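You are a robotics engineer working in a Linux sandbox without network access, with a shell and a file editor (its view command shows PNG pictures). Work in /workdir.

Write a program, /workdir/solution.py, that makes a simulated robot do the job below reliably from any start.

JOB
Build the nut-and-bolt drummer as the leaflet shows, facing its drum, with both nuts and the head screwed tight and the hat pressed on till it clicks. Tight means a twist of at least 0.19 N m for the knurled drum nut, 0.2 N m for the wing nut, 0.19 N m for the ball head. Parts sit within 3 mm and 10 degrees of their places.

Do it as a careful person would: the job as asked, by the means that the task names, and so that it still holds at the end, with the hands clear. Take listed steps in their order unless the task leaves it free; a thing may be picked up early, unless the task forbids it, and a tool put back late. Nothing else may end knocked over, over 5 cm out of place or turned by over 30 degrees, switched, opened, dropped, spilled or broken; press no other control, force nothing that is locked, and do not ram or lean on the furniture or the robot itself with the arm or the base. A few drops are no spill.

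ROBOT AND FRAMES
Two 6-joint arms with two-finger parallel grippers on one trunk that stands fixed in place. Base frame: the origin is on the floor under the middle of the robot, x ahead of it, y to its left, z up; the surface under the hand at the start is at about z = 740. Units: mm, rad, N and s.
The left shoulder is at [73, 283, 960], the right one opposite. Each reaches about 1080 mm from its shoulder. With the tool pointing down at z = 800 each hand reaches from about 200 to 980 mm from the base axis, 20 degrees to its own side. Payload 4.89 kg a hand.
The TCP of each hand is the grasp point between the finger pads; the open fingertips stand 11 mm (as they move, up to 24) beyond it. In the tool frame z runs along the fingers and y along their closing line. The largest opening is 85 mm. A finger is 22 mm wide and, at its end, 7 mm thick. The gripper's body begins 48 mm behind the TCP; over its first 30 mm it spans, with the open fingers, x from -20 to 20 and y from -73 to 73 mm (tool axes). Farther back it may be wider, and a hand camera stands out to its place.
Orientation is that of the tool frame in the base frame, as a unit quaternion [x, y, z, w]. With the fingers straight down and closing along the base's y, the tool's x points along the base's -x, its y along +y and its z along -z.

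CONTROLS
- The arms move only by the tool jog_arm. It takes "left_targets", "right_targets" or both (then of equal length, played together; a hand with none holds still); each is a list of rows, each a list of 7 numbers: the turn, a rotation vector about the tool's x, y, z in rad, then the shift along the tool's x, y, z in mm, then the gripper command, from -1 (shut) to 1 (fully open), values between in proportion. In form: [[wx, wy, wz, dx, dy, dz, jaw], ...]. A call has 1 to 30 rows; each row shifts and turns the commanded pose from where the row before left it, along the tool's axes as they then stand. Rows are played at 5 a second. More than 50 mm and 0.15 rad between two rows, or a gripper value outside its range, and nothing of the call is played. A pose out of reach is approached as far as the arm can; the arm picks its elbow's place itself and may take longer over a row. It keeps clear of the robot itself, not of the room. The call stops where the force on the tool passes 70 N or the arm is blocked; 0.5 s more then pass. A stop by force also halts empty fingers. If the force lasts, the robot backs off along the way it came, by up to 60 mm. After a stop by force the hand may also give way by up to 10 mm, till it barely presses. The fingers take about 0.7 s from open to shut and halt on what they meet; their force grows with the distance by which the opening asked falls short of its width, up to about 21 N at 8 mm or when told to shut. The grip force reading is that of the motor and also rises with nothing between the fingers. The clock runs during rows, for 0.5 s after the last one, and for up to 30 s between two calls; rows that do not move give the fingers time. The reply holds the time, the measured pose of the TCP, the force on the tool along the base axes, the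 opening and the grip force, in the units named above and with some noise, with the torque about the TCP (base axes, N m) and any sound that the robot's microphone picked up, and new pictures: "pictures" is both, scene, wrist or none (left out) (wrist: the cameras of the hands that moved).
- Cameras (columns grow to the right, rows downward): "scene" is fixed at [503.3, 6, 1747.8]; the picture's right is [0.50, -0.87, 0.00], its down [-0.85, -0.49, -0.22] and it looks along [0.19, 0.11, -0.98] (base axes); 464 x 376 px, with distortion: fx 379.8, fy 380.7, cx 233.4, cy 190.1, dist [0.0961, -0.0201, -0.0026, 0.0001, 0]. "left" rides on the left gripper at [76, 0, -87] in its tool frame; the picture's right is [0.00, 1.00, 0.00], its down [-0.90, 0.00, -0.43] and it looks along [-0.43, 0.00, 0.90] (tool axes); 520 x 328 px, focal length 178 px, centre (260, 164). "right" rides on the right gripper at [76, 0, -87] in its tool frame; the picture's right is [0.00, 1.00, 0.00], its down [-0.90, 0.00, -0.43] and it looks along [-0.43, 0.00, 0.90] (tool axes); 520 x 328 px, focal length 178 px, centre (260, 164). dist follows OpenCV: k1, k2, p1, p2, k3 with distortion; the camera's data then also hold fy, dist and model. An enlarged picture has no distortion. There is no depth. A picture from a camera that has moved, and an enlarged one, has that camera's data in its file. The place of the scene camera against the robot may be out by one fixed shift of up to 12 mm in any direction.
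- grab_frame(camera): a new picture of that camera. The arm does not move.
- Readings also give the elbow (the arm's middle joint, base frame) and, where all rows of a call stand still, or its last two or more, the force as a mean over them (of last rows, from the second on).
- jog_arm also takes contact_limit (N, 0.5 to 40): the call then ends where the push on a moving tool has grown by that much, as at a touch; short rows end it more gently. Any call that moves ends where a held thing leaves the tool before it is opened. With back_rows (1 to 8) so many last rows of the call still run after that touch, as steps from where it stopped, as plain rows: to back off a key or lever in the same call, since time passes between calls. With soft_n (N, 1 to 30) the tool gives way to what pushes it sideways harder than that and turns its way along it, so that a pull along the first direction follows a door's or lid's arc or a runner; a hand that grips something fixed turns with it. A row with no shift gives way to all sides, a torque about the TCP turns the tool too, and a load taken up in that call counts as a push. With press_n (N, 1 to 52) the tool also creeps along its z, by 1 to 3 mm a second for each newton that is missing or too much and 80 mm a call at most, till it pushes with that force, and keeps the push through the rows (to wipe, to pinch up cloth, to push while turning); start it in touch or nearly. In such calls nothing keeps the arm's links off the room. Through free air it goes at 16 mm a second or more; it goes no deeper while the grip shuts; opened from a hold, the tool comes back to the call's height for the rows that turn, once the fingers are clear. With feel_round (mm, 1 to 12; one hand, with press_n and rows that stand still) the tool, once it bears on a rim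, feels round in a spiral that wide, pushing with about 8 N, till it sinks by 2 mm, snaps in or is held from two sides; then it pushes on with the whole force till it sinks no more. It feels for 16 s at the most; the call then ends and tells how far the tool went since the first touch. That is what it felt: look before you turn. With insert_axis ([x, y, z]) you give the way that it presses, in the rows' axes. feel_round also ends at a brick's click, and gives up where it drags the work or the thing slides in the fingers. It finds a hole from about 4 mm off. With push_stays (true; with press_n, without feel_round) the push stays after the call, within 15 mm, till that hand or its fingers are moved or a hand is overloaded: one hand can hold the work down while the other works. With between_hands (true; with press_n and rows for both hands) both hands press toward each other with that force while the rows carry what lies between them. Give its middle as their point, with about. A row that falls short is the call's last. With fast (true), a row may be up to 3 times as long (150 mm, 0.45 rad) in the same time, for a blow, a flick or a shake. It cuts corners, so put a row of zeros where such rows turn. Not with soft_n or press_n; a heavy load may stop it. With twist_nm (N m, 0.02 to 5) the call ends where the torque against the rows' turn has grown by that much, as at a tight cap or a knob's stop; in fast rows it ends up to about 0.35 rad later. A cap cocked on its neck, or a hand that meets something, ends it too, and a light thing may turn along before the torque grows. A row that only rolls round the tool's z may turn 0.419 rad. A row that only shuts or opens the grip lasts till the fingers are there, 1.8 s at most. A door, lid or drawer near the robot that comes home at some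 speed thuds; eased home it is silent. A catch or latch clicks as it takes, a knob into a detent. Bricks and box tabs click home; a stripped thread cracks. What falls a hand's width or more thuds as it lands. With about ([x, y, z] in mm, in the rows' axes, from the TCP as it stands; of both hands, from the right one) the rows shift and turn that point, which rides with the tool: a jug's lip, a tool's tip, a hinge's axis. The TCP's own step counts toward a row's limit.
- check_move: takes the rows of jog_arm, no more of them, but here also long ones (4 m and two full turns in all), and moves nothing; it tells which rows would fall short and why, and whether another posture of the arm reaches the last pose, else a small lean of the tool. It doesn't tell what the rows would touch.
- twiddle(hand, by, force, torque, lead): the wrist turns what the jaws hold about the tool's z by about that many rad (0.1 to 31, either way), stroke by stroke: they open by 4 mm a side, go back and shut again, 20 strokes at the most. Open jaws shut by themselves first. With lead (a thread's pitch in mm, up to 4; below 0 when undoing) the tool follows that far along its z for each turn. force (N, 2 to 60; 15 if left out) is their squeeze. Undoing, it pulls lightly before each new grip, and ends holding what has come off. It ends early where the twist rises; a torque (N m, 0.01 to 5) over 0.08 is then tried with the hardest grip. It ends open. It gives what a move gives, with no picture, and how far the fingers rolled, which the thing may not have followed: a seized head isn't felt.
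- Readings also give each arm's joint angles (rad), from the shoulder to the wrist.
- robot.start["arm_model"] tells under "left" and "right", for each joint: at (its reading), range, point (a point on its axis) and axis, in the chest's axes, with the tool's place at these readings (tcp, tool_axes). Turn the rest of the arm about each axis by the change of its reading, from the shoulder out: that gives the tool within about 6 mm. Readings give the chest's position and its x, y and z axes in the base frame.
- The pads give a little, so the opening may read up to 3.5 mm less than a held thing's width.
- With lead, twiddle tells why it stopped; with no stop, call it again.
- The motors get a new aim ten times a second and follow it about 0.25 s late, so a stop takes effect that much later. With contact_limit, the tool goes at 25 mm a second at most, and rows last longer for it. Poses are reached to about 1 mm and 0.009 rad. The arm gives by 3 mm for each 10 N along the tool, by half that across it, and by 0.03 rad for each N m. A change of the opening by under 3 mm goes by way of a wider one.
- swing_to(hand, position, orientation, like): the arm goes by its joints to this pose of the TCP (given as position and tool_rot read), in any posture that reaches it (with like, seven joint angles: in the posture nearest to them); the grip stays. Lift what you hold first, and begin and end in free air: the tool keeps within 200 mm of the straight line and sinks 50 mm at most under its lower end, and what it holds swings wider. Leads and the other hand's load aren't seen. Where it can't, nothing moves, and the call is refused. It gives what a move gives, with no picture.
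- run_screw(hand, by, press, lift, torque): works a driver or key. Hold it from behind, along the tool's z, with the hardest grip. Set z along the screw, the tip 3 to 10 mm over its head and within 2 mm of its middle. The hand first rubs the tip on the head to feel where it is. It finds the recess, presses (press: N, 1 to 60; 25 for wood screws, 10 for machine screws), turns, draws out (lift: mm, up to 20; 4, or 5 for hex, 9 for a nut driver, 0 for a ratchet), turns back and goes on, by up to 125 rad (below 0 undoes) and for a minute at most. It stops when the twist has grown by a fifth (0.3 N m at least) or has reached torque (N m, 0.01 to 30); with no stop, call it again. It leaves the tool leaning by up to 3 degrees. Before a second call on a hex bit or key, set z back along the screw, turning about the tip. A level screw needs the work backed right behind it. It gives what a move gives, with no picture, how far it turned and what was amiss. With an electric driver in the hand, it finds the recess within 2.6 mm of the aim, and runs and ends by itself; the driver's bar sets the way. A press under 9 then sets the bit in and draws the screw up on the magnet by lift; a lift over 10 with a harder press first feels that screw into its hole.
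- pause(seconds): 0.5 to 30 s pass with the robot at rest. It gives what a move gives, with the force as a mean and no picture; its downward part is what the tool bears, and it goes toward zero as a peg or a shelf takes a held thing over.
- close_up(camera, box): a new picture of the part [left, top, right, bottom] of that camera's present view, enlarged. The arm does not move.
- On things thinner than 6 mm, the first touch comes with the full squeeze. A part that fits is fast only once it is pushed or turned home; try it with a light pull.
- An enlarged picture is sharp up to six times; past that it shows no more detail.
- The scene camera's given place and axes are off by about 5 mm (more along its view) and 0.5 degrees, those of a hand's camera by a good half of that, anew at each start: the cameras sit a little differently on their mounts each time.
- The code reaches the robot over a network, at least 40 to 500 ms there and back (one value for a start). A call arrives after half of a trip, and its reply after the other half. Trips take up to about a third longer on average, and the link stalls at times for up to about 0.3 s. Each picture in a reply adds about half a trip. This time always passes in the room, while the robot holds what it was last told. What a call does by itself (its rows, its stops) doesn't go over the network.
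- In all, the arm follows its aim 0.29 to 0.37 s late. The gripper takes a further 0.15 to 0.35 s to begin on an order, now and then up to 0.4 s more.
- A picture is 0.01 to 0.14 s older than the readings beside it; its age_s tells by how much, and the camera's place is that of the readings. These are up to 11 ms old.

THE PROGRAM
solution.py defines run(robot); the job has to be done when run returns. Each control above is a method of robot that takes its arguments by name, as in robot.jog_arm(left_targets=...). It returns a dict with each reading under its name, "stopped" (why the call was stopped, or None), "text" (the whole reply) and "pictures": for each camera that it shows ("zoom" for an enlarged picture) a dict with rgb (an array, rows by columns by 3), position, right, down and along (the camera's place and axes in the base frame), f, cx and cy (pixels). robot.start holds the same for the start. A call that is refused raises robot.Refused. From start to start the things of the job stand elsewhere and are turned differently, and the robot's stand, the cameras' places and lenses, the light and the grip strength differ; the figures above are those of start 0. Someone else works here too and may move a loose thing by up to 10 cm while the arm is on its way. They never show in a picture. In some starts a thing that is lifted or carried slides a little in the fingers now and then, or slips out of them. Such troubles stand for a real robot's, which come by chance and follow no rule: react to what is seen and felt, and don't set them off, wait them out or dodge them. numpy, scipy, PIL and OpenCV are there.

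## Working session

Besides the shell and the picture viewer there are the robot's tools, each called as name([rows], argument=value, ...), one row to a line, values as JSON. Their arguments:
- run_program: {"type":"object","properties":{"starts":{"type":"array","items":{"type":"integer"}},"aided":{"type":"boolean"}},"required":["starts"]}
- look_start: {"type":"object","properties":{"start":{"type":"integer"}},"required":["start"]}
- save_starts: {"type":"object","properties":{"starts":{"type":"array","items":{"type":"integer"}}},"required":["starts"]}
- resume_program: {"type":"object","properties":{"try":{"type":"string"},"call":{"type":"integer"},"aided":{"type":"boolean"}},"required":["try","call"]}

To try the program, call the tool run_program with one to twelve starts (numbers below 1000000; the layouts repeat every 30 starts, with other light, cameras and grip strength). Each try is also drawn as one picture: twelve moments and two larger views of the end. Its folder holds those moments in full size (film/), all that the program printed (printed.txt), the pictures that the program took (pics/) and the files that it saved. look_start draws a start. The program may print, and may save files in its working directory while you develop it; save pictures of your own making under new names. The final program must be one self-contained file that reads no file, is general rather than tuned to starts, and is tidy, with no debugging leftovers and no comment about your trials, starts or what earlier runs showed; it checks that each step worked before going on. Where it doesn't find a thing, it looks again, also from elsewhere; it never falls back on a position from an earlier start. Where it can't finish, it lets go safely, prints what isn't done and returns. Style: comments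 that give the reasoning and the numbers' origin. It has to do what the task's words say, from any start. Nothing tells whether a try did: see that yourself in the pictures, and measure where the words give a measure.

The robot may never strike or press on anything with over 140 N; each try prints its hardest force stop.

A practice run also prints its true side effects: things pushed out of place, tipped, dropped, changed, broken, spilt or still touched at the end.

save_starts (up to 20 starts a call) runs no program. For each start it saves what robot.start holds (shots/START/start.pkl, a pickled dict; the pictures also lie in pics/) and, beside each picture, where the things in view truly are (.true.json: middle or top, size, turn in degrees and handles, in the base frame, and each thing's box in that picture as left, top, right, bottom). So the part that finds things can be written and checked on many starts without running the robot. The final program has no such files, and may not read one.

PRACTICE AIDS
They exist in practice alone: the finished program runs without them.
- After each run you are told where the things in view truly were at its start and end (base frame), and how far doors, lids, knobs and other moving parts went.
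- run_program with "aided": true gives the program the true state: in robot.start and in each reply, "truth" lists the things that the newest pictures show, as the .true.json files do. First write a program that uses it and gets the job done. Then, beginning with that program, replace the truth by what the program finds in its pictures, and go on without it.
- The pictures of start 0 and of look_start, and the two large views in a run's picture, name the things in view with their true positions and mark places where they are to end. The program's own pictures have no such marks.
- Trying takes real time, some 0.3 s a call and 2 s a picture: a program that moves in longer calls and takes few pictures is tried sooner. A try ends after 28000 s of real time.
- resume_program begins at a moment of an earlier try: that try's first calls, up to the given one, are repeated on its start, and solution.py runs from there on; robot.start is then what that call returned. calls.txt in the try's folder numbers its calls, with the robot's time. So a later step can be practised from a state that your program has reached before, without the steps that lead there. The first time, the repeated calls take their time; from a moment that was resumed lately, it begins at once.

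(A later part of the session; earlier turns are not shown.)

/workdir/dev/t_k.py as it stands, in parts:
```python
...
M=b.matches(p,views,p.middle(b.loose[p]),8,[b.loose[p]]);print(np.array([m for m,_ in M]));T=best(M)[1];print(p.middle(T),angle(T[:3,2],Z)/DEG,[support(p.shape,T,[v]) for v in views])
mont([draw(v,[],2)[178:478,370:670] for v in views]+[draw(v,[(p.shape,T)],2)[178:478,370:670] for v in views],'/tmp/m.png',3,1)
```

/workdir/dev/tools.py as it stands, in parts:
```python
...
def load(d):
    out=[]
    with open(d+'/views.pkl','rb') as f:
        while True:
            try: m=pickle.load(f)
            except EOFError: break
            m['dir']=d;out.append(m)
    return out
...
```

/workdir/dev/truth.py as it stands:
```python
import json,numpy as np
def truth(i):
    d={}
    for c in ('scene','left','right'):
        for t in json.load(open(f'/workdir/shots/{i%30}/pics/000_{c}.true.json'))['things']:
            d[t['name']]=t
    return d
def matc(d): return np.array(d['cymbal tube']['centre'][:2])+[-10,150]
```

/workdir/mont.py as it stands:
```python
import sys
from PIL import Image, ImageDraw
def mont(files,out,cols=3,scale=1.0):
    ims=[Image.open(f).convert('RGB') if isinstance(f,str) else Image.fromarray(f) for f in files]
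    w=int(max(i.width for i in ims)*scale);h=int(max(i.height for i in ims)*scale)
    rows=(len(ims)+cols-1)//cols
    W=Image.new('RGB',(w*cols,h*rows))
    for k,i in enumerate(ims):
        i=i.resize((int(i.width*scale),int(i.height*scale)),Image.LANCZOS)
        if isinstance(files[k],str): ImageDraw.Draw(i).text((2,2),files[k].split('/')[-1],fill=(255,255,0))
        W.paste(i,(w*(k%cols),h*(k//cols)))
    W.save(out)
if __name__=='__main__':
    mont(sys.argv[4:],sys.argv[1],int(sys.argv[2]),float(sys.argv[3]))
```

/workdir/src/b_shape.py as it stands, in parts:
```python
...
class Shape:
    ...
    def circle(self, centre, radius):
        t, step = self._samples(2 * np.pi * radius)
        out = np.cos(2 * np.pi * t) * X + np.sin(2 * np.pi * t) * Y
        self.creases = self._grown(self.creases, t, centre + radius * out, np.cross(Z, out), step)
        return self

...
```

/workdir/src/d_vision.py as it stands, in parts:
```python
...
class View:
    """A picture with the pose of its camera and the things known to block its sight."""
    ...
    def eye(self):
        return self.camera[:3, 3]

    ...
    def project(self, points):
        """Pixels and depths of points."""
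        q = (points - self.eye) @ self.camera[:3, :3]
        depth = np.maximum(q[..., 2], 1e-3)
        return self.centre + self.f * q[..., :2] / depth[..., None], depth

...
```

run_program(starts=[116,120,128,131,141])

```text
start 116: the program ran to its end; ended at 2231 s after 1237 calls; force stops 0; side effects: none; picture: runs/043_start116/film.png
truly, at the start (base frame, mm): copper drum middle [446.0, -57.0, 758.0], turned -151.0 degrees; drum skin middle [520.0, -155.0, 764.0], turned -90.0 degrees; cymbal tube middle [600.0, -70.0, 786.0], turned -90.0 degrees; cymbal middle [605.0, -155.0, 765.0], turned -90.0 degrees; long stool nut middle [646.0, 60.0, 765.0], turned -42.0 degrees; leg piece middle [610.0, 384.0, 752.0], turned -160.0 degrees; body spring middle [700.0, 196.0, 770.0], turned 56.0 degrees; arm piece middle [461.0, 337.0, 756.0], turned -1.0 degrees; knurled drum nut middle [443.0, -216.0, 747.0], turned -3.0 degrees; wing nut middle [727.0, 78.0, 746.0], turned -77.0 degrees; ball head middle [455.0, 150.0, 756.0], turned 42.0 degrees; hat middle [456.0, 95.0, 754.0], turned 71.0 degrees; drummer base middle [545.0, 80.0, 804.0], turned -90.0 degrees; green work mat middle [590.0, 80.0, 767.0], turned -90.0 degrees; drummer leaflet middle [862.0, 63.0, 873.0], turned -91.0 degrees; folded blue t-shirt middle [570.0, -378.0, 771.0], turned -89.0 degrees
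truly, at the end (base frame, mm): copper drum middle [547.0, 68.0, 777.0], turned -106.0 degrees; drum skin middle [547.0, 67.0, 796.0], turned -136.0 degrees; cymbal tube middle [547.0, 19.0, 794.0], turned -164.0 degrees; cymbal middle [547.0, 19.0, 828.0], turned -90.0 degrees; long stool nut middle [547.0, 134.0, 773.0], turned -30.0 degrees; leg piece middle [547.0, 119.0, 780.0], turned -90.0 degrees; body spring middle [547.0, 134.0, 818.0], turned 52.0 degrees; arm piece middle [547.0, 112.0, 827.0], turned -90.0 degrees; knurled drum nut middle [547.0, 67.0, 805.0], turned 26.0 degrees; wing nut middle [547.0, 19.0, 840.0], turned -167.0 degrees; ball head middle [547.0, 134.0, 865.0], turned 69.0 degrees; hat middle [547.0, 134.0, 882.0], turned 90.0 degrees; red t-shirt middle [587.0, 547.0, 779.0], its own corners (two of the hem, then the upper outer ends) [[613.0, 486.0, 745.0], [566.0, 537.0, 745.0], [599.0, 654.0, 745.0], [628.0, 571.0, 745.0]], the middle of its top edge [606.0, 562.0, 823.0], 17% lying open; folded blue t-shirt middle [570.0, -378.0, 771.0], turned -89.0 degrees; white basket middle [575.0, 565.0, 770.0], turned -90.0 degrees; folded blue t-shirt middle [578.0, -373.0, 750.0], turned -91.0 degrees
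copper drum: in place (+0.2 mm from its seat, 0 degrees askew)
drum skin: in place (-0.2 mm from its seat, 0 degrees askew)
knurled drum nut: in place (-0.0 mm from its seat, tight at 0.29 N m)
cymbal tube: in place (+0.1 mm from its seat, 0 degrees askew)
cymbal: in place (+0.5 mm from its seat, 0 degrees askew)
wing nut: it has turned in the fingers; looking again
wing nut: in place (-0.2 mm from its seat, tight at 0.30 N m)
long stool nut: in place (+0.2 mm from its seat, 0 degrees askew)
leg piece: in place (+0.0 mm from its seat, 1 degrees askew)
body spring: in place (+0.7 mm from its seat, 1 degrees askew)
arm piece: in place (-0.3 mm from its seat, 4 degrees askew)
ball head: in place (-0.0 mm from its seat, tight at 0.29 N m)
hat: in place (+0.8 mm from its seat, 0 degrees askew, clicked)
The drummer is built.

start 120: the program ran to its end; ended at 1714 s after 1023 calls; force stops 0; side effects: none; picture: runs/043_start120/film.png
truly, at the start (base frame, mm): copper drum middle [843.0, -194.0, 769.0], turned -140.0 degrees; drum skin middle [670.0, -155.0, 764.0], turned -90.0 degrees; cymbal tube middle [750.0, -70.0, 786.0], turned -90.0 degrees; cymbal middle [755.0, -155.0, 765.0], turned -90.0 degrees; long stool nut middle [842.0, 74.0, 765.0], turned 140.0 degrees; leg piece middle [759.0, 214.0, 759.0], turned -176.0 degrees; body spring middle [586.0, 304.0, 759.0], turned -59.0 degrees; arm piece middle [823.0, 338.0, 757.0], turned 45.0 degrees; knurled drum nut middle [605.0, 255.0, 749.0], turned -126.0 degrees; wing nut middle [873.0, 4.0, 746.0], turned -90.0 degrees; ball head middle [728.0, 308.0, 767.0], turned 51.0 degrees; hat middle [797.0, 139.0, 758.0], turned -144.0 degrees; drummer base middle [695.0, 80.0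, 804.0], turned -90.0 degrees; folded blue t-shirt middle [720.0, -378.0, 771.0], turned -89.0 degrees; green work mat middle [740.0, 80.0, 767.0], turned -90.0 degrees; folded blue t-shirt middle [728.0, -373.0, 750.0], turned -91.0 degrees
truly, at the end (base frame, mm): copper drum middle [696.0, 64.0, 777.0], turned 177.0 degrees; drum skin middle [696.0, 64.0, 796.0], turned -132.0 degrees; cymbal tube middle [696.0, 16.0, 794.0], turned -136.0 degrees; cymbal middle [696.0, 15.0, 828.0], turned -90.0 degrees; long stool nut middle [697.0, 131.0, 773.0], turned 151.0 degrees; leg piece middle [696.0, 116.0, 780.0], turned -91.0 degrees; body spring middle [697.0, 131.0, 818.0], turned -53.0 degrees; arm piece middle [696.0, 109.0, 827.0], turned -91.0 degrees; knurled drum nut middle [696.0, 64.0, 805.0], turned -41.0 degrees; wing nut middle [695.0, 16.0, 840.0], turned -162.0 degrees; ball head middle [696.0, 131.0, 865.0], turned 79.0 degrees; hat middle [696.0, 131.0, 882.0], turned -90.0 degrees; red t-shirt middle [737.0, 547.0, 779.0], its own corners (two of the hem, then the upper outer ends) [[763.0, 486.0, 745.0], [716.0, 537.0, 745.0], [749.0, 654.0, 745.0], [778.0, 571.0, 745.0]], the middle of its top edge [756.0, 562.0, 823.0], 17% lying open; folded blue t-shirt middle [720.0, -378.0, 771.0], turned -89.0 degrees; white basket middle [725.0, 565.0, 770.0], turned -90.0 degrees; folded blue t-shirt middle [728.0, -373.0, 750.0], turned -91.0 degrees
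copper drum: in place (-0.1 mm from its seat, 0 degrees askew)
drum skin: in place (+0.0 mm from its seat, 0 degrees askew)
knurled drum nut: in place (-0.2 mm from its seat, tight at 0.29 N m)
cymbal tube: in place (-0.1 mm from its seat, 0 degrees askew)
cymbal: in place (+0.1 mm from its seat, 0 degrees askew)
wing nut: it has turned in the fingers; looking again
wing nut: it no longer lies where it was measured; looking again
wing nut: in place (-0.5 mm from its seat, tight at 0.30 N m)
long stool nut: in place (+0.1 mm from its seat, 0 degrees askew)
leg piece: in place (+0.9 mm from its seat, 3 degrees askew)
body spring: in place (+0.7 mm from its seat, 1 degrees askew)
arm piece: in place (-0.2 mm from its seat, 4 degrees askew)
ball head: in place (-0.3 mm from its seat, tight at 0.29 N m)
hat: in place (+0.4 mm from its seat, 1 degrees askew, clicked)
The drummer is built.

start 128: the program ran to its end; ended at 1464 s after 1010 calls; force stops 0; side effects: none; picture: runs/043_start128/film.png
truly, at the start (base frame, mm): copper drum middle [632.0, -152.0, 769.0], turned -117.0 degrees; drum skin middle [670.0, -255.0, 764.0], turned -90.0 degrees; cymbal tube middle [750.0, -170.0, 786.0], turned -90.0 degrees; cymbal middle [755.0, -255.0, 765.0], turned -90.0 degrees; long stool nut middle [802.0, 49.0, 765.0], turned 36.0 degrees; leg piece middle [598.0, 198.0, 752.0], turned -85.0 degrees; body spring middle [724.0, 294.0, 759.0], turned -167.0 degrees; arm piece middle [812.0, 209.0, 757.0], turned -164.0 degrees; knurled drum nut middle [603.0, -20.0, 747.0], turned -76.0 degrees; wing nut middle [600.0, -306.0, 746.0], turned 103.0 degrees; ball head middle [629.0, 51.0, 767.0], turned -92.0 degrees; hat middle [830.0, -148.0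, 758.0], turned -103.0 degrees; folded blue t-shirt middle [720.0, -478.0, 771.0], turned -89.0 degrees; folded blue t-shirt middle [728.0, -473.0, 750.0], turned -91.0 degrees; drummer base middle [695.0, -20.0, 804.0], turned -90.0 degrees; red t-shirt middle [737.0, 447.0, 779.0], its own corners (two of the hem, then the upper outer ends) [[763.0, 386.0, 745.0], [716.0, 437.0, 745.0], [749.0, 554.0, 745.0], [778.0, 471.0, 745.0]], the middle of its top edge [756.0, 462.0, 823.0], 17% lying open
truly, at the end (base frame, mm): copper drum middle [697.0, -32.0, 777.0], turned -71.0 degrees; drum skin middle [697.0, -32.0, 796.0], turned -105.0 degrees; cymbal tube middle [697.0, -80.0, 794.0], turned 4.0 degrees; cymbal middle [697.0, -79.0, 828.0], turned -90.0 degrees; long stool nut middle [698.0, 35.0, 773.0], turned 29.0 degrees; leg piece middle [697.0, 20.0, 780.0], turned -90.0 degrees; body spring middle [697.0, 36.0, 818.0], turned -114.0 degrees; arm piece middle [697.0, 13.0, 827.0], turned -91.0 degrees; knurled drum nut middle [697.0, -32.0, 805.0], turned -47.0 degrees; wing nut middle [697.0, -80.0, 840.0], turned -122.0 degrees; ball head middle [697.0, 35.0, 865.0], turned -68.0 degrees; hat middle [697.0, 35.0, 882.0], turned -150.0 degrees; folded blue t-shirt middle [720.0, -478.0, 771.0], turned -89.0 degrees; red t-shirt middle [737.0, 447.0, 779.0], its own corners (two of the hem, then the upper outer ends) [[763.0, 386.0, 745.0], [716.0, 437.0, 745.0], [749.0, 554.0, 745.0], [778.0, 471.0, 745.0]], the middle of its top edge [756.0, 462.0, 823.0], 17% lying open; white basket middle [725.0, 465.0, 770.0], turned -90.0 degrees; folded blue t-shirt middle [728.0, -473.0, 750.0], turned -91.0 degrees
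copper drum: in place (+0.1 mm from its seat, 0 degrees askew)
drum skin: in place (+0.0 mm from its seat, 0 degrees askew)
knurled drum nut: in place (-0.1 mm from its seat, tight at 0.29 N m)
cymbal tube: in place (+0.0 mm from its seat, 0 degrees askew)
cymbal: in place (+0.3 mm from its seat, 1 degrees askew)
wing nut: it has turned in the fingers; looking again
wing nut: in place (-0.0 mm from its seat, tight at 0.30 N m)
long stool nut: in place (-0.2 mm from its seat, 1 degrees askew)
leg piece: in place (+0.1 mm from its seat, 3 degrees askew)
body spring: in place (-0.7 mm from its seat, 1 degrees askew)
arm piece: in place (+0.1 mm from its seat, 5 degrees askew)
ball head: in place (-0.1 mm from its seat, tight at 0.29 N m)
hat: the right hand was stopped in row 8 (right hand): the held thing left the tool; looking again
hat: in place (+0.7 mm from its seat, 0 degrees askew, clicked)
The drummer is built.

start 131: the program ran to its end; ended at 1489 s after 1005 calls; force stops 0; side effects: none; picture: runs/043_start131/film.png
truly, at the start (base frame, mm): copper drum middle [589.0, -191.0, 758.0], turned -32.0 degrees; drum skin middle [670.0, -205.0, 764.0], turned -90.0 degrees; cymbal tube middle [750.0, -120.0, 786.0], turned -90.0 degrees; cymbal middle [755.0, -205.0, 765.0], turned -90.0 degrees; long stool nut middle [777.0, -79.0, 765.0], turned 69.0 degrees; leg piece middle [599.0, 281.0, 752.0], turned -56.0 degrees; body spring middle [825.0, 341.0, 759.0], turned -176.0 degrees; arm piece middle [586.0, 104.0, 746.0], turned -106.0 degrees; knurled drum nut middle [792.0, 156.0, 758.0], turned -18.0 degrees; wing nut middle [845.0, 2.0, 760.0], turned 168.0 degrees; ball head middle [893.0, 99.0, 753.0], turned -57.0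 degrees; hat middle [766.0, 17.0, 758.0], turned -43.0 degrees; folded blue t-shirt middle [720.0, -428.0, 771.0], turned -89.0 degrees; folded blue t-shirt middle [728.0, -423.0, 750.0], turned -91.0 degrees; drummer base middle [695.0, 30.0, 804.0], turned -90.0 degrees; green work mat middle [740.0, 30.0, 767.0], turned -90.0 degrees
truly, at the end (base frame, mm): copper drum middle [697.0, 18.0, 777.0], turned 12.0 degrees; drum skin middle [696.0, 18.0, 796.0], turned -45.0 degrees; cymbal tube middle [696.0, -30.0, 794.0], turned -31.0 degrees; cymbal middle [696.0, -30.0, 828.0], turned 180.0 degrees; long stool nut middle [697.0, 85.0, 773.0], turned 90.0 degrees; leg piece middle [697.0, 70.0, 780.0], turned -91.0 degrees; body spring middle [697.0, 85.0, 818.0], turned -113.0 degrees; arm piece middle [697.0, 63.0, 827.0], turned -91.0 degrees; knurled drum nut middle [696.0, 18.0, 805.0], turned 9.0 degrees; wing nut middle [696.0, -30.0, 840.0], turned -164.0 degrees; ball head middle [697.0, 85.0, 865.0], turned -95.0 degrees; hat middle [697.0, 85.0, 882.0], turned -31.0 degrees; red t-shirt middle [737.0, 497.0, 779.0], its own corners (two of the hem, then the upper outer ends) [[763.0, 436.0, 745.0], [716.0, 487.0, 745.0], [749.0, 604.0, 745.0], [778.0, 521.0, 745.0]], the middle of its top edge [756.0, 512.0, 823.0], 17% lying open; folded blue t-shirt middle [720.0, -428.0, 771.0], turned -89.0 degrees; white basket middle [725.0, 515.0, 770.0], turned -90.0 degrees; folded blue t-shirt middle [728.0, -423.0, 750.0], turned -91.0 degrees
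copper drum: in place (+0.1 mm from its seat, 0 degrees askew)
drum skin: in place (+0.2 mm from its seat, 0 degrees askew)
knurled drum nut: in place (-0.0 mm from its seat, tight at 0.29 N m)
cymbal tube: in place (+0.1 mm from its seat, 0 degrees askew)
cymbal: in place (+0.5 mm from its seat, 0 degrees askew)
wing nut: in place (+0.0 mm from its seat, tight at 0.30 N m)
long stool nut: in place (-0.1 mm from its seat, 0 degrees askew)
leg piece: in place (-0.4 mm from its seat, 3 degrees askew)
body spring: in place (-0.1 mm from its seat, 0 degrees askew)
arm piece: in place (-0.1 mm from its seat, 4 degrees askew)
ball head: in place (-0.4 mm from its seat, tight at 0.27 N m)
hat: in place (+0.7 mm from its seat, 0 degrees askew, clicked)
The drummer is built.

start 141: the program ran to its end; ended at 1648 s after 1000 calls; force stops 0; side effects: none; picture: runs/043_start141/film.png
truly, at the start (base frame, mm): copper drum middle [766.0, 139.0, 769.0], turned -51.0 degrees; drum skin middle [620.0, -105.0, 764.0], turned -90.0 degrees; cymbal tube middle [700.0, -20.0, 786.0], turned -90.0 degrees; cymbal middle [705.0, -105.0, 765.0], turned -90.0 degrees; long stool nut middle [837.0, 20.0, 752.0], turned 95.0 degrees; leg piece middle [535.0, 397.0, 748.0], turned 4.0 degrees; body spring middle [837.0, 338.0, 749.0], turned 88.0 degrees; arm piece middle [742.0, 335.0, 757.0], turned -56.0 degrees; knurled drum nut middle [541.0, 80.0, 747.0], turned 34.0 degrees; wing nut middle [776.0, -165.0, 760.0], turned -8.0 degrees; ball head middle [510.0, 236.0, 752.0], turned 119.0 degrees; hat middle [667.0, 292.0, 758.0], turned 104.0 degrees; folded blue t-shirt middle [670.0, -328.0, 771.0], turned -89.0 degrees; folded blue t-shirt middle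 [678.0, -323.0, 750.0], turned -91.0 degrees; drummer base middle [645.0, 130.0, 804.0], turned -90.0 degrees; teal t-shirt middle [908.0, -337.0, 779.0], its own corners (two of the hem, then the upper outer ends) [[882.0, -276.0, 745.0], [929.0, -327.0, 745.0], [896.0, -444.0, 745.0], [867.0, -361.0, 745.0]], the middle of its top edge [889.0, -352.0, 823.0], 17% lying open
truly, at the end (base frame, mm): copper drum middle [646.0, 117.0, 777.0], turned -90.0 degrees; drum skin middle [646.0, 117.0, 796.0], turned -135.0 degrees; cymbal tube middle [645.0, 70.0, 794.0], turned -135.0 degrees; cymbal middle [646.0, 70.0, 828.0], turned -89.0 degrees; long stool nut middle [646.0, 184.0, 773.0], turned 29.0 degrees; leg piece middle [646.0, 169.0, 780.0], turned -90.0 degrees; body spring middle [646.0, 185.0, 818.0], turned 172.0 degrees; arm piece middle [646.0, 162.0, 827.0], turned -91.0 degrees; knurled drum nut middle [646.0, 117.0, 805.0], turned 69.0 degrees; wing nut middle [645.0, 69.0, 840.0], turned 75.0 degrees; ball head middle [646.0, 184.0, 865.0], turned -175.0 degrees; hat middle [646.0, 184.0, 882.0], turned 90.0 degrees; red t-shirt middle [687.0, 597.0, 779.0], its own corners (two of the hem, then the upper outer ends) [[713.0, 536.0, 745.0], [666.0, 587.0, 745.0], [699.0, 704.0, 745.0], [728.0, 621.0, 745.0]], the middle of its top edge [706.0, 612.0, 823.0], 17% lying open; folded blue t-shirt middle [670.0, -328.0, 771.0], turned -89.0 degrees; white basket middle [675.0, 615.0, 770.0], turned -90.0 degrees; folded blue t-shirt middle [678.0, -323.0, 750.0], turned -91.0 degrees
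copper drum: in place (+0.1 mm from its seat, 0 degrees askew)
drum skin: in place (+0.0 mm from its seat, 0 degrees askew)
knurled drum nut: in place (-0.2 mm from its seat, tight at 0.29 N m)
cymbal tube: in place (+0.1 mm from its seat, 0 degrees askew)
cymbal: in place (+0.3 mm from its seat, 0 degrees askew)
wing nut: the right hand was stopped in row 7 (right hand): the held thing left the tool; looking again
wing nut: in place (-0.7 mm from its seat, tight at 0.30 N m)
long stool nut: in place (-0.2 mm from its seat, 0 degrees askew)
leg piece: in place (+0.6 mm from its seat, 3 degrees askew)
body spring: in place (+1.2 mm from its seat, 1 degrees askew)
arm piece: in place (+0.1 mm from its seat, 3 degrees askew)
ball head: it no longer lies where it was measured; looking again
ball head: in place (-0.3 mm from its seat, tight at 0.29 N m)
hat: in place (+0.2 mm from its seat, 1 degrees askew, clicked)
The drummer is built.
```

```bash
cd /workdir; cmp solution.py bak/final_043.py && echo same
```

```text
same
```

run_program(starts=[121,132,133,138,140])

```text
start 121: the program ran to its end; ended at 1468 s after 957 calls; force stops 0; side effects: none; picture: runs/044_start121/film.png
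truly, at the start (base frame, mm): copper drum middle [534.0, 101.0, 758.0], turned 36.0 degrees; drum skin middle [620.0, -155.0, 764.0], turned -90.0 degrees; cymbal tube middle [700.0, -70.0, 786.0], turned -90.0 degrees; cymbal middle [705.0, -155.0, 765.0], turned -90.0 degrees; long stool nut middle [662.0, 360.0, 765.0], turned 131.0 degrees; leg piece middle [740.0, -1.0, 759.0], turned -60.0 degrees; body spring middle [582.0, 184.0, 770.0], turned -31.0 degrees; arm piece middle [793.0, 284.0, 756.0], turned 69.0 degrees; knurled drum nut middle [532.0, 167.0, 747.0], turned -106.0 degrees; wing nut middle [760.0, 211.0, 760.0], turned 179.0 degrees; ball head middle [781.0, 140.0, 767.0], turned -132.0 degrees; hat middle [806.0, 83.0, 758.0], turned 45.0 degrees; red t-shirt middle [687.0, 547.0, 779.0], its own corners (two of the hem, then the upper outer ends) [[713.0, 486.0, 745.0], [666.0, 537.0, 745.0], [699.0, 654.0, 745.0], [728.0, 571.0, 745.0]], the middle of its top edge [706.0, 562.0, 823.0], 17% lying open; folded blue t-shirt middle [670.0, -378.0, 771.0], turned -89.0 degrees; drummer base middle [645.0, 80.0, 804.0], turned -90.0 degrees; folded blue t-shirt middle [678.0, -373.0, 750.0], turned -91.0 degrees
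truly, at the end (base frame, mm): copper drum middle [646.0, 66.0, 777.0], turned -10.0 degrees; drum skin middle [646.0, 66.0, 796.0], turned -135.0 degrees; cymbal tube middle [646.0, 18.0, 794.0], turned -31.0 degrees; cymbal middle [645.0, 18.0, 828.0], turned -91.0 degrees; long stool nut middle [647.0, 132.0, 773.0], turned 149.0 degrees; leg piece middle [647.0, 118.0, 780.0], turned -91.0 degrees; body spring middle [648.0, 133.0, 818.0], turned -24.0 degrees; arm piece middle [646.0, 110.0, 827.0], turned -93.0 degrees; knurled drum nut middle [646.0, 66.0, 805.0], turned -79.0 degrees; wing nut middle [646.0, 18.0, 840.0], turned -162.0 degrees; ball head middle [647.0, 133.0, 865.0], turned -105.0 degrees; hat middle [647.0, 133.0, 882.0], turned 30.0 degrees; red t-shirt middle [687.0, 547.0, 779.0], its own corners (two of the hem, then the upper outer ends) [[713.0, 486.0, 745.0], [666.0, 537.0, 745.0], [699.0, 654.0, 745.0], [728.0, 571.0, 745.0]], the middle of its top edge [706.0, 562.0, 823.0], 17% lying open; folded blue t-shirt middle [670.0, -378.0, 771.0], turned -89.0 degrees; white basket middle [675.0, 565.0, 770.0], turned -90.0 degrees; folded blue t-shirt middle [678.0, -373.0, 750.0], turned -91.0 degrees
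copper drum: it no longer lies where it was measured; looking again
copper drum: in place (-0.7 mm from its seat, 0 degrees askew)
drum skin: in place (-0.9 mm from its seat, 0 degrees askew)
knurled drum nut: in place (-0.8 mm from its seat, tight at 0.29 N m)
cymbal tube: in place (-0.4 mm from its seat, 0 degrees askew)
cymbal: in place (-0.1 mm from its seat, 0 degrees askew)
wing nut: in place (-0.7 mm from its seat, tight at 0.30 N m)
long stool nut: in place (-0.6 mm from its seat, 0 degrees askew)
leg piece: in place (-0.4 mm from its seat, 3 degrees askew)
body spring: in place (-0.1 mm from its seat, 1 degrees askew)
arm piece: in place (-0.4 mm from its seat, 3 degrees askew)
ball head: in place (-0.9 mm from its seat, tight at 0.29 N m)
hat: in place (+0.1 mm from its seat, 0 degrees askew, clicked)
The drummer is built.

start 132: the program ran to its end; ended at 1645 s after 1028 calls; force stops 0; side effects: none; picture: runs/044_start132/film.png
truly, at the start (base frame, mm): copper drum middle [746.0, 95.0, 769.0], turned 15.0 degrees; drum skin middle [620.0, -155.0, 764.0], turned -90.0 degrees; cymbal tube middle [700.0, -70.0, 786.0], turned -90.0 degrees; cymbal middle [705.0, -155.0, 765.0], turned -90.0 degrees; long stool nut middle [521.0, -26.0, 754.0], turned -113.0 degrees; leg piece middle [545.0, 278.0, 748.0], turned -98.0 degrees; body spring middle [627.0, 213.0, 770.0], turned 16.0 degrees; arm piece middle [773.0, 200.0, 757.0], turned 3.0 degrees; knurled drum nut middle [539.0, 178.0, 747.0], turned -93.0 degrees; wing nut middle [550.0, -105.0, 749.0], turned -167.0 degrees; ball head middle [785.0, 364.0, 767.0], turned -105.0 degrees; hat middle [771.0, 260.0, 758.0], turned 87.0 degrees; red t-shirt middle [687.0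, 547.0, 779.0], its own corners (two of the hem, then the upper outer ends) [[713.0, 486.0, 745.0], [666.0, 537.0, 745.0], [699.0, 654.0, 745.0], [728.0, 571.0, 745.0]], the middle of its top edge [706.0, 562.0, 823.0], 17% lying open; white basket middle [675.0, 565.0, 770.0], turned -90.0 degrees; drummer base middle [645.0, 80.0, 804.0], turned -90.0 degrees; green work mat middle [690.0, 80.0, 767.0], turned -90.0 degrees
truly, at the end (base frame, mm): copper drum middle [646.0, 66.0, 777.0], turned 60.0 degrees; drum skin middle [646.0, 66.0, 796.0], turned -45.0 degrees; cymbal tube middle [645.0, 18.0, 794.0], turned -30.0 degrees; cymbal middle [645.0, 18.0, 828.0], turned -90.0 degrees; long stool nut middle [647.0, 132.0, 773.0], turned -91.0 degrees; leg piece middle [646.0, 118.0, 780.0], turned -91.0 degrees; body spring middle [647.0, 133.0, 818.0], turned 21.0 degrees; arm piece middle [647.0, 111.0, 827.0], turned -91.0 degrees; knurled drum nut middle [646.0, 66.0, 805.0], turned -13.0 degrees; wing nut middle [645.0, 18.0, 840.0], turned -111.0 degrees; ball head middle [921.0, 365.0, 752.0], turned 3.0 degrees; hat middle [771.0, 260.0, 758.0], turned 87.0 degrees; red t-shirt middle [687.0, 547.0, 779.0], its own corners (two of the hem, then the upper outer ends) [[713.0, 486.0, 745.0], [666.0, 537.0, 745.0], [699.0, 654.0, 745.0], [728.0, 571.0, 745.0]], the middle of its top edge [706.0, 562.0, 823.0], 17% lying open; folded blue t-shirt middle [670.0, -378.0, 771.0], turned -89.0 degrees; white basket middle [675.0, 565.0, 770.0], turned -90.0 degrees; folded blue t-shirt middle [678.0, -373.0, 750.0], turned -91.0 degrees
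copper drum: in place (+0.2 mm from its seat, 0 degrees askew)
drum skin: in place (+0.1 mm from its seat, 0 degrees askew)
knurled drum nut: in place (-0.1 mm from its seat, tight at 0.29 N m)
cymbal tube: in place (+0.2 mm from its seat, 0 degrees askew)
cymbal: in place (+0.4 mm from its seat, 0 degrees askew)
wing nut: in place (-0.2 mm from its seat, tight at 0.30 N m)
long stool nut: in place (+0.2 mm from its seat, 0 degrees askew)
leg piece: in place (+0.3 mm from its seat, 3 degrees askew)
body spring: in place (+0.4 mm from its seat, 0 degrees askew)
arm piece: in place (+0.4 mm from its seat, 7 degrees askew)
ball head: the left hand was stopped in row 7 (left hand): the held thing left the tool; looking again
ball head: the left hand was stopped in row 9 (left hand): the held thing left the tool; looking again
Stopped: the ball head is nowhere to be seen. Not done: ball head, hat.

start 133: the program ran to its end; ended at 1244 s after 918 calls; force stops 0; side effects: none; picture: runs/044_start133/film.png
truly, at the start (base frame, mm): copper drum middle [497.0, 182.0, 758.0], turned 76.0 degrees; drum skin middle [570.0, -205.0, 764.0], turned -90.0 degrees; cymbal tube middle [650.0, -120.0, 786.0], turned -90.0 degrees; cymbal middle [655.0, -205.0, 765.0], turned -90.0 degrees; long stool nut middle [493.0, -35.0, 754.0], turned 84.0 degrees; leg piece middle [481.0, 47.0, 748.0], turned 173.0 degrees; body spring middle [474.0, 267.0, 759.0], turned -76.0 degrees; arm piece middle [578.0, 319.0, 755.0], turned 174.0 degrees; knurled drum nut middle [584.0, 237.0, 758.0], turned 59.0 degrees; wing nut middle [657.0, -263.0, 760.0], turned -162.0 degrees; ball head middle [757.0, 85.0, 767.0], turned 100.0 degrees; hat middle [723.0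, -122.0, 758.0], turned -144.0 degrees; folded blue t-shirt middle [620.0, -428.0, 771.0], turned -89.0 degrees; folded blue t-shirt middle [628.0, -423.0, 750.0], turned -91.0 degrees; drummer base middle [595.0, 30.0, 804.0], turned -90.0 degrees; green work mat middle [640.0, 30.0, 767.0], turned -90.0 degrees
truly, at the end (base frame, mm): copper drum middle [597.0, 15.0, 777.0], turned 30.0 degrees; drum skin middle [597.0, 15.0, 796.0], turned -137.0 degrees; cymbal tube middle [596.0, -32.0, 794.0], turned -15.0 degrees; cymbal middle [596.0, -32.0, 828.0], turned -91.0 degrees; long stool nut middle [598.0, 82.0, 773.0], turned 89.0 degrees; leg piece middle [597.0, 67.0, 780.0], turned -91.0 degrees; body spring middle [598.0, 82.0, 818.0], turned -83.0 degrees; arm piece middle [597.0, 60.0, 827.0], turned -91.0 degrees; knurled drum nut middle [597.0, 15.0, 805.0], turned 97.0 degrees; wing nut middle [596.0, -33.0, 840.0], turned -116.0 degrees; ball head middle [598.0, 82.0, 865.0], turned 124.0 degrees; hat middle [598.0, 82.0, 882.0], turned -151.0 degrees; red t-shirt middle [637.0, 497.0, 779.0], its own corners (two of the hem, then the upper outer ends) [[663.0, 436.0, 745.0], [616.0, 487.0, 745.0], [649.0, 604.0, 745.0], [678.0, 521.0, 745.0]], the middle of its top edge [656.0, 512.0, 823.0], 17% lying open; folded blue t-shirt middle [620.0, -428.0, 771.0], turned -89.0 degrees; white basket middle [625.0, 515.0, 770.0], turned -90.0 degrees; folded blue t-shirt middle [628.0, -423.0, 750.0], turned -91.0 degrees
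copper drum: in place (+0.2 mm from its seat, 0 degrees askew)
drum skin: in place (+0.1 mm from its seat, 0 degrees askew)
knurled drum nut: in place (+0.2 mm from its seat, tight at 0.29 N m)
cymbal tube: in place (+0.3 mm from its seat, 0 degrees askew)
cymbal: in place (+0.7 mm from its seat, 0 degrees askew)
wing nut: in place (-0.4 mm from its seat, tight at 0.30 N m)
long stool nut: in place (+0.1 mm from its seat, 1 degrees askew)
leg piece: in place (+0.4 mm from its seat, 3 degrees askew)
body spring: in place (+1.0 mm from its seat, 1 degrees askew)
arm piece: in place (-0.1 mm from its seat, 5 degrees askew)
ball head: in place (-0.0 mm from its seat, tight at 0.29 N m)
hat: in place (+1.0 mm from its seat, 1 degrees askew, clicked)
The drummer is built.

start 138: the program ran to its end; ended at 1506 s after 941 calls; force stops 0; side effects: none; picture: runs/044_start138/film.png
truly, at the start (base frame, mm): copper drum middle [583.0, -90.0, 758.0], turned -178.0 degrees; drum skin middle [670.0, -155.0, 764.0], turned -90.0 degrees; cymbal tube middle [750.0, -70.0, 786.0], turned -90.0 degrees; cymbal middle [755.0, -155.0, 765.0], turned -90.0 degrees; long stool nut middle [786.0, 338.0, 765.0], turned 15.0 degrees; leg piece middle [754.0, 246.0, 759.0], turned 23.0 degrees; body spring middle [732.0, 313.0, 770.0], turned -149.0 degrees; arm piece middle [547.0, 299.0, 746.0], turned -131.0 degrees; knurled drum nut middle [575.0, 22.0, 747.0], turned 111.0 degrees; wing nut middle [594.0, 158.0, 749.0], turned 104.0 degrees; ball head middle [775.0, 124.0, 767.0], turned -51.0 degrees; hat middle [583.0, 93.0, 747.0], turned -113.0 degrees; folded blue t-shirt middle [720.0, -378.0, 771.0], turned -89.0 degrees; folded blue t-shirt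 middle [728.0, -373.0, 750.0], turned -91.0 degrees; red t-shirt middle [737.0, 547.0, 779.0], its own corners (two of the hem, then the upper outer ends) [[763.0, 487.0, 745.0], [716.0, 537.0, 745.0], [749.0, 654.0, 745.0], [777.0, 571.0, 745.0]], the middle of its top edge [756.0, 563.0, 823.0], 17% lying open; drummer base middle [695.0, 80.0, 804.0], turned -90.0 degrees
truly, at the end (base frame, mm): copper drum middle [696.0, 70.0, 777.0], turned -133.0 degrees; drum skin middle [696.0, 71.0, 796.0], turned -12.0 degrees; cymbal tube middle [696.0, 23.0, 794.0], turned -165.0 degrees; cymbal middle [696.0, 23.0, 828.0], turned -90.0 degrees; long stool nut middle [696.0, 137.0, 773.0], turned 29.0 degrees; leg piece middle [697.0, 123.0, 780.0], turned -91.0 degrees; body spring middle [697.0, 138.0, 818.0], turned -158.0 degrees; arm piece middle [697.0, 115.0, 827.0], turned -90.0 degrees; knurled drum nut middle [696.0, 71.0, 805.0], turned 156.0 degrees; wing nut middle [696.0, 23.0, 840.0], turned -115.0 degrees; ball head middle [697.0, 138.0, 865.0], turned -36.0 degrees; hat middle [697.0, 138.0, 882.0], turned -90.0 degrees; red t-shirt middle [737.0, 547.0, 779.0], its own corners (two of the hem, then the upper outer ends) [[763.0, 487.0, 745.0], [716.0, 537.0, 745.0], [749.0, 654.0, 745.0], [777.0, 571.0, 745.0]], the middle of its top edge [756.0, 563.0, 823.0], 17% lying open; folded blue t-shirt middle [720.0, -378.0, 771.0], turned -89.0 degrees; white basket middle [725.0, 565.0, 770.0], turned -90.0 degrees; folded blue t-shirt middle [728.0, -373.0, 750.0], turned -91.0 degrees
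copper drum: in place (-0.0 mm from its seat, 0 degrees askew)
drum skin: in place (-0.0 mm from its seat, 0 degrees askew)
knurled drum nut: in place (+0.1 mm from its seat, tight at 0.27 N m)
cymbal tube: in place (-0.1 mm from its seat, 0 degrees askew)
cymbal: in place (+0.5 mm from its seat, 0 degrees askew)
wing nut: in place (-0.0 mm from its seat, tight at 0.30 N m)
long stool nut: it no longer lies where it was measured; looking again
long stool nut: in place (+0.2 mm from its seat, 0 degrees askew)
leg piece: in place (+0.7 mm from its seat, 3 degrees askew)
body spring: in place (+0.1 mm from its seat, 1 degrees askew)
arm piece: in place (+0.3 mm from its seat, 5 degrees askew)
ball head: in place (-0.0 mm from its seat, tight at 0.29 N m)
hat: in place (+0.7 mm from its seat, 1 degrees askew, clicked)
The drummer is built.

start 140: the program ran to its end; ended at 1451 s after 1030 calls; force stops 0; side effects: none; picture: runs/044_start140/film.png
truly, at the start (base frame, mm): copper drum middle [655.0, -267.0, 765.0], turned -175.0 degrees; drum skin middle [720.0, -255.0, 764.0], turned -90.0 degrees; cymbal tube middle [800.0, -170.0, 786.0], turned -90.0 degrees; cymbal middle [805.0, -255.0, 765.0], turned -90.0 degrees; long stool nut middle [813.0, -27.0, 765.0], turned -131.0 degrees; leg piece middle [662.0, 26.0, 752.0], turned -82.0 degrees; body spring middle [782.0, 248.0, 770.0], turned -38.0 degrees; arm piece middle [890.0, 195.0, 757.0], turned 113.0 degrees; knurled drum nut middle [922.0, -213.0, 749.0], turned -11.0 degrees; wing nut middle [829.0, 70.0, 760.0], turned 51.0 degrees; ball head middle [634.0, -39.0, 756.0], turned -133.0 degrees; hat middle [661.0, 133.0, 755.0], turned -53.0 degrees; folded blue t-shirt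 middle [770.0, -478.0, 771.0], turned -89.0 degrees; folded blue t-shirt middle [778.0, -473.0, 750.0], turned -91.0 degrees; drummer base middle [745.0, -20.0, 804.0], turned -90.0 degrees; green work mat middle [790.0, -20.0, 767.0], turned -90.0 degrees
truly, at the end (base frame, mm): copper drum middle [749.0, -33.0, 777.0], turned 110.0 degrees; drum skin middle [748.0, -34.0, 796.0], turned -43.0 degrees; cymbal tube middle [748.0, -81.0, 794.0], turned -135.0 degrees; cymbal middle [748.0, -81.0, 828.0], turned -90.0 degrees; long stool nut middle [747.0, 34.0, 773.0], turned -149.0 degrees; leg piece middle [747.0, 19.0, 780.0], turned -90.0 degrees; body spring middle [747.0, 34.0, 818.0], turned -39.0 degrees; arm piece middle [747.0, 12.0, 827.0], turned -90.0 degrees; knurled drum nut middle [748.0, -33.0, 805.0], turned 59.0 degrees; wing nut middle [748.0, -81.0, 840.0], turned 16.0 degrees; ball head middle [747.0, 34.0, 865.0], turned -111.0 degrees; hat middle [747.0, 34.0, 882.0], turned -29.0 degrees; folded blue t-shirt middle [770.0, -478.0, 771.0], turned -89.0 degrees; red t-shirt middle [787.0, 447.0, 779.0], its own corners (two of the hem, then the upper outer ends) [[813.0, 387.0, 745.0], [766.0, 437.0, 745.0], [799.0, 554.0, 745.0], [827.0, 471.0, 745.0]], the middle of its top edge [806.0, 463.0, 823.0], 17% lying open
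copper drum: in place (-0.1 mm from its seat, 0 degrees askew)
drum skin: in place (-0.1 mm from its seat, 0 degrees askew)
knurled drum nut: in place (-0.3 mm from its seat, tight at 0.29 N m)
cymbal tube: in place (-0.2 mm from its seat, 0 degrees askew)
cymbal: in place (+0.3 mm from its seat, 0 degrees askew)
wing nut: it no longer lies where it was measured; looking again
wing nut: in place (+0.0 mm from its seat, tight at 0.30 N m)
long stool nut: in place (+0.2 mm from its seat, 0 degrees askew)
leg piece: in place (-0.1 mm from its seat, 3 degrees askew)
body spring: in place (+0.5 mm from its seat, 1 degrees askew)
arm piece: in place (+0.1 mm from its seat, 1 degrees askew)
ball head: in place (-0.1 mm from its seat, tight at 0.29 N m)
hat: in place (+0.6 mm from its seat, 0 degrees askew, clicked)
The drummer is built.
```

View /workdir/runs/044_start132/film.png

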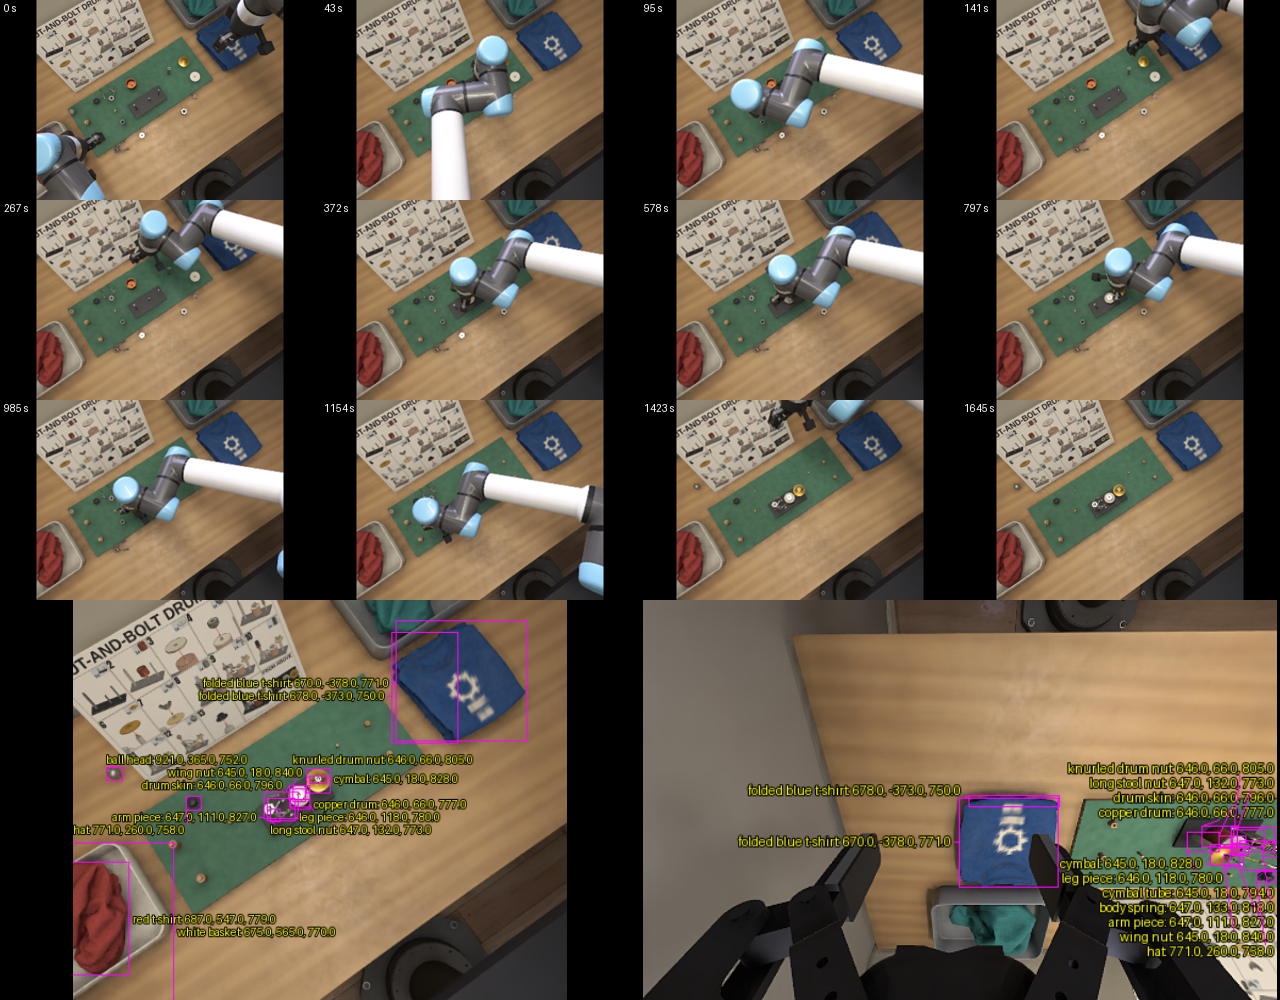

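```bash
cd /workdir; python3 - <<'E'
import json,glob,numpy as np
np.set_printoptions(precision=2,suppress=True,linewidth=200)
for run,lo,hi in (('044_start132',.74,1),):
    F=sorted(glob.glob(f'runs/{run}/pics/*.json'),key=lambda x:int(x.split('/')[-1].split('_')[0]))
    print(run,len(F));o=[]
    for f in F[int(lo*len(F)):int(hi*len(F))]:
        d=json.load(open(f));p=np.array(d['position']);
        a=np.array(d['along'])+np.array(d['right'])*(d.get('width',520)/2-d['cx'])/d['f']+np.array(d['down'])*(d.get('height',328)/2-d['cy'])/d['f']
        o.append('%s:%d,%d'%(f.split('/')[-1].split('_')[0],*(p+a*(760-p[2])/a[2]).round()[:2]))
    print(' '.join(o))
E
```

```text
044_start132 454
829:772,198 834:620,60 836:626,67 837:634,68 838:631,114 846:628,72 847:628,72 848:633,66 849:631,114 852:629,76 858:730,180 859:693,113 860:697,193 862:720,52 863:650,79 864:688,104 868:788,370 870:788,357 872:786,363 875:792,363 884:655,394 886:836,394 888:839,233 890:655,193 892:841,325 894:840,325 896:842,324 898:842,319 900:842,326 902:843,324 906:827,314 915:655,394 917:836,396 919:840,234 921:656,194 923:879,319 925:879,319 927:879,320 929:485,393 931:655,394 933:837,395 936:843,235 938:655,194 940:486,193 942:485,-7 944:655,-6 948:814,-16 950:837,-208 952:654,-209 954:484,-210 956:773,-291 957:783,-328 959:772,-291 960:782,-327 962:775,-292 963:785,-329 965:907,-112 967:902,-105 969:909,-108 971:672,44 973:669,22 975:667,34 978:879,320 980:878,320 982:879,321 984:474,407 986:644,407 988:814,406 990:814,206 992:643,207 994:474,206 996:474,7 999:645,7 1002:813,3 1004:812,-196 1006:643,-197 1008:473,-198 1010:568,-294 1012:567,-293 1014:569,-294 1016:891,-109 1018:887,-103 1020:889,-105 1023:699,67 1025:698,53 1027:697,60 1029:771,264 1031:769,248 1033:769,256 1035:473,383 1037:644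,383 1039:813,383 1041:814,183 1043:644,182 1046:474,182 1048:474,-17 1050:644,-18 1053:856,-65 1055:813,-221 1057:641,-221 1059:472,-220 1061:648,-19 1062:662,44 1063:696,-9 1065:647,-34 1066:662,16 1067:696,-23 1069:647,-28 1070:660,28 1071:695,-17 1073:570,-293 1074:565,-322 1076:570,-294 1077:565,-322 1079:572,-294 1080:567,-323 1084:875,319 1086:874,320 1088:874,319
```

```bash
cd /workdir && ls runs/044_start132/pics | sort -n | head -8; cd dev; python3 - <<'E'
from tools import *
ims=[]
for run,mat in (('044_start132',(690,80)),('043_start116',(590,80)),('044_start140',(790,-20)),('044_start133',(640,30))):
    f=sorted(glob.glob(f'/workdir/runs/{run}/pics/*_left.json'))[-1]
    p=json.load(open(f));p['rgb']=cv2.imread(f.replace('.json','.png'))[...,::-1];p['position']=np.array(p['position'])
    v=View(p,np.zeros(3),np.eye(4),[]);im=cv2.resize(v.rgb.astype(np.uint8),None,fx=1.5,fy=1.5)
    for dx in (-405,300,350,400):
        for y in range(-800,801,50):
            q=(v.project(np.array([mat[0]+dx,mat[1]+y,740.]))[0]+.5)*1.5
            cv2.circle(im,(int(q[0]),int(q[1])),1,(255,0,255) if dx!=350 else (0,255,255),-1)
    ims.append(im)
cv2.imwrite('/tmp/m.png',np.vstack([np.hstack(ims[:2]),np.hstack(ims[2:])])[...,::-1])
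E
grep -h "^ *[0-9]* leaflet" ../runs/040*/log.txt | cut -c1-80;  grep -h "^ *[0-9]* cal left" ../runs/040*/log.txt | cut -c1-50
```

```text
000_left.json
000_left.png
000_right.json
000_right.png
000_scene.json
000_scene.png
004_left.json
004_left.png
   25 leaflet [857.99 173.38 739.99] [ 0.01 -0.02  0.12] 0.6015128948821984
   70 leaflet [858.02 170.8  739.71] [ 0.01 -0.03  0.17] 0.5725511576332525
   26 leaflet [964.41 187.8  739.94] [-0.01 -0.01 -2.04] 0.5914050032190695
   78 leaflet [962.84 191.69 739.66] [ 0.01 -0.03 -1.75] 0.5997803126321413
   20 leaflet [816.31 123.9  739.97] [ 0.   -0.03 -1.66] 0.6113256572268242
   62 leaflet [817.31 122.46 739.8 ] [ 0.01 -0.01 -1.84] 0.6343692628423079
   25 leaflet [846.15  34.79 739.96] [ 0.01 -0.05  0.17] 0.5039232945107475
   73 leaflet [848.52  30.74 739.8 ] [-0.   -0.03  0.04] 0.5369133163080272
   22 leaflet [901.02  70.74 739.97] [-0.01  0.03 -4.66] 0.5870788846061414
   77 leaflet [900.43  71.54 739.71] [-0.   -0.03 -4.52] 0.5588896894481052
   24 leaflet [963.03  53.49 740.02] [-0.   -0.02 -1.33] 0.5896668622802405
   68 leaflet [966.86  51.69 739.7 ] [-0.    0.01 -1.77] 0.5839630490163695
   59 cal left [644.8  130.   750.77] [  0.05  -0.
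   67 cal left [745.62 130.31 750.62] [  0.08  -0.
   53 cal left [594.75 130.08 750.89] [ -0.03   0.
   62 cal left [644.99  30.53 750.86] [ -0.03   0.
   67 cal left [695.62  80.33 750.76] [  0.04  -0.
   58 cal left [745.53  30.04 750.64] [ -0.01  -0.
```

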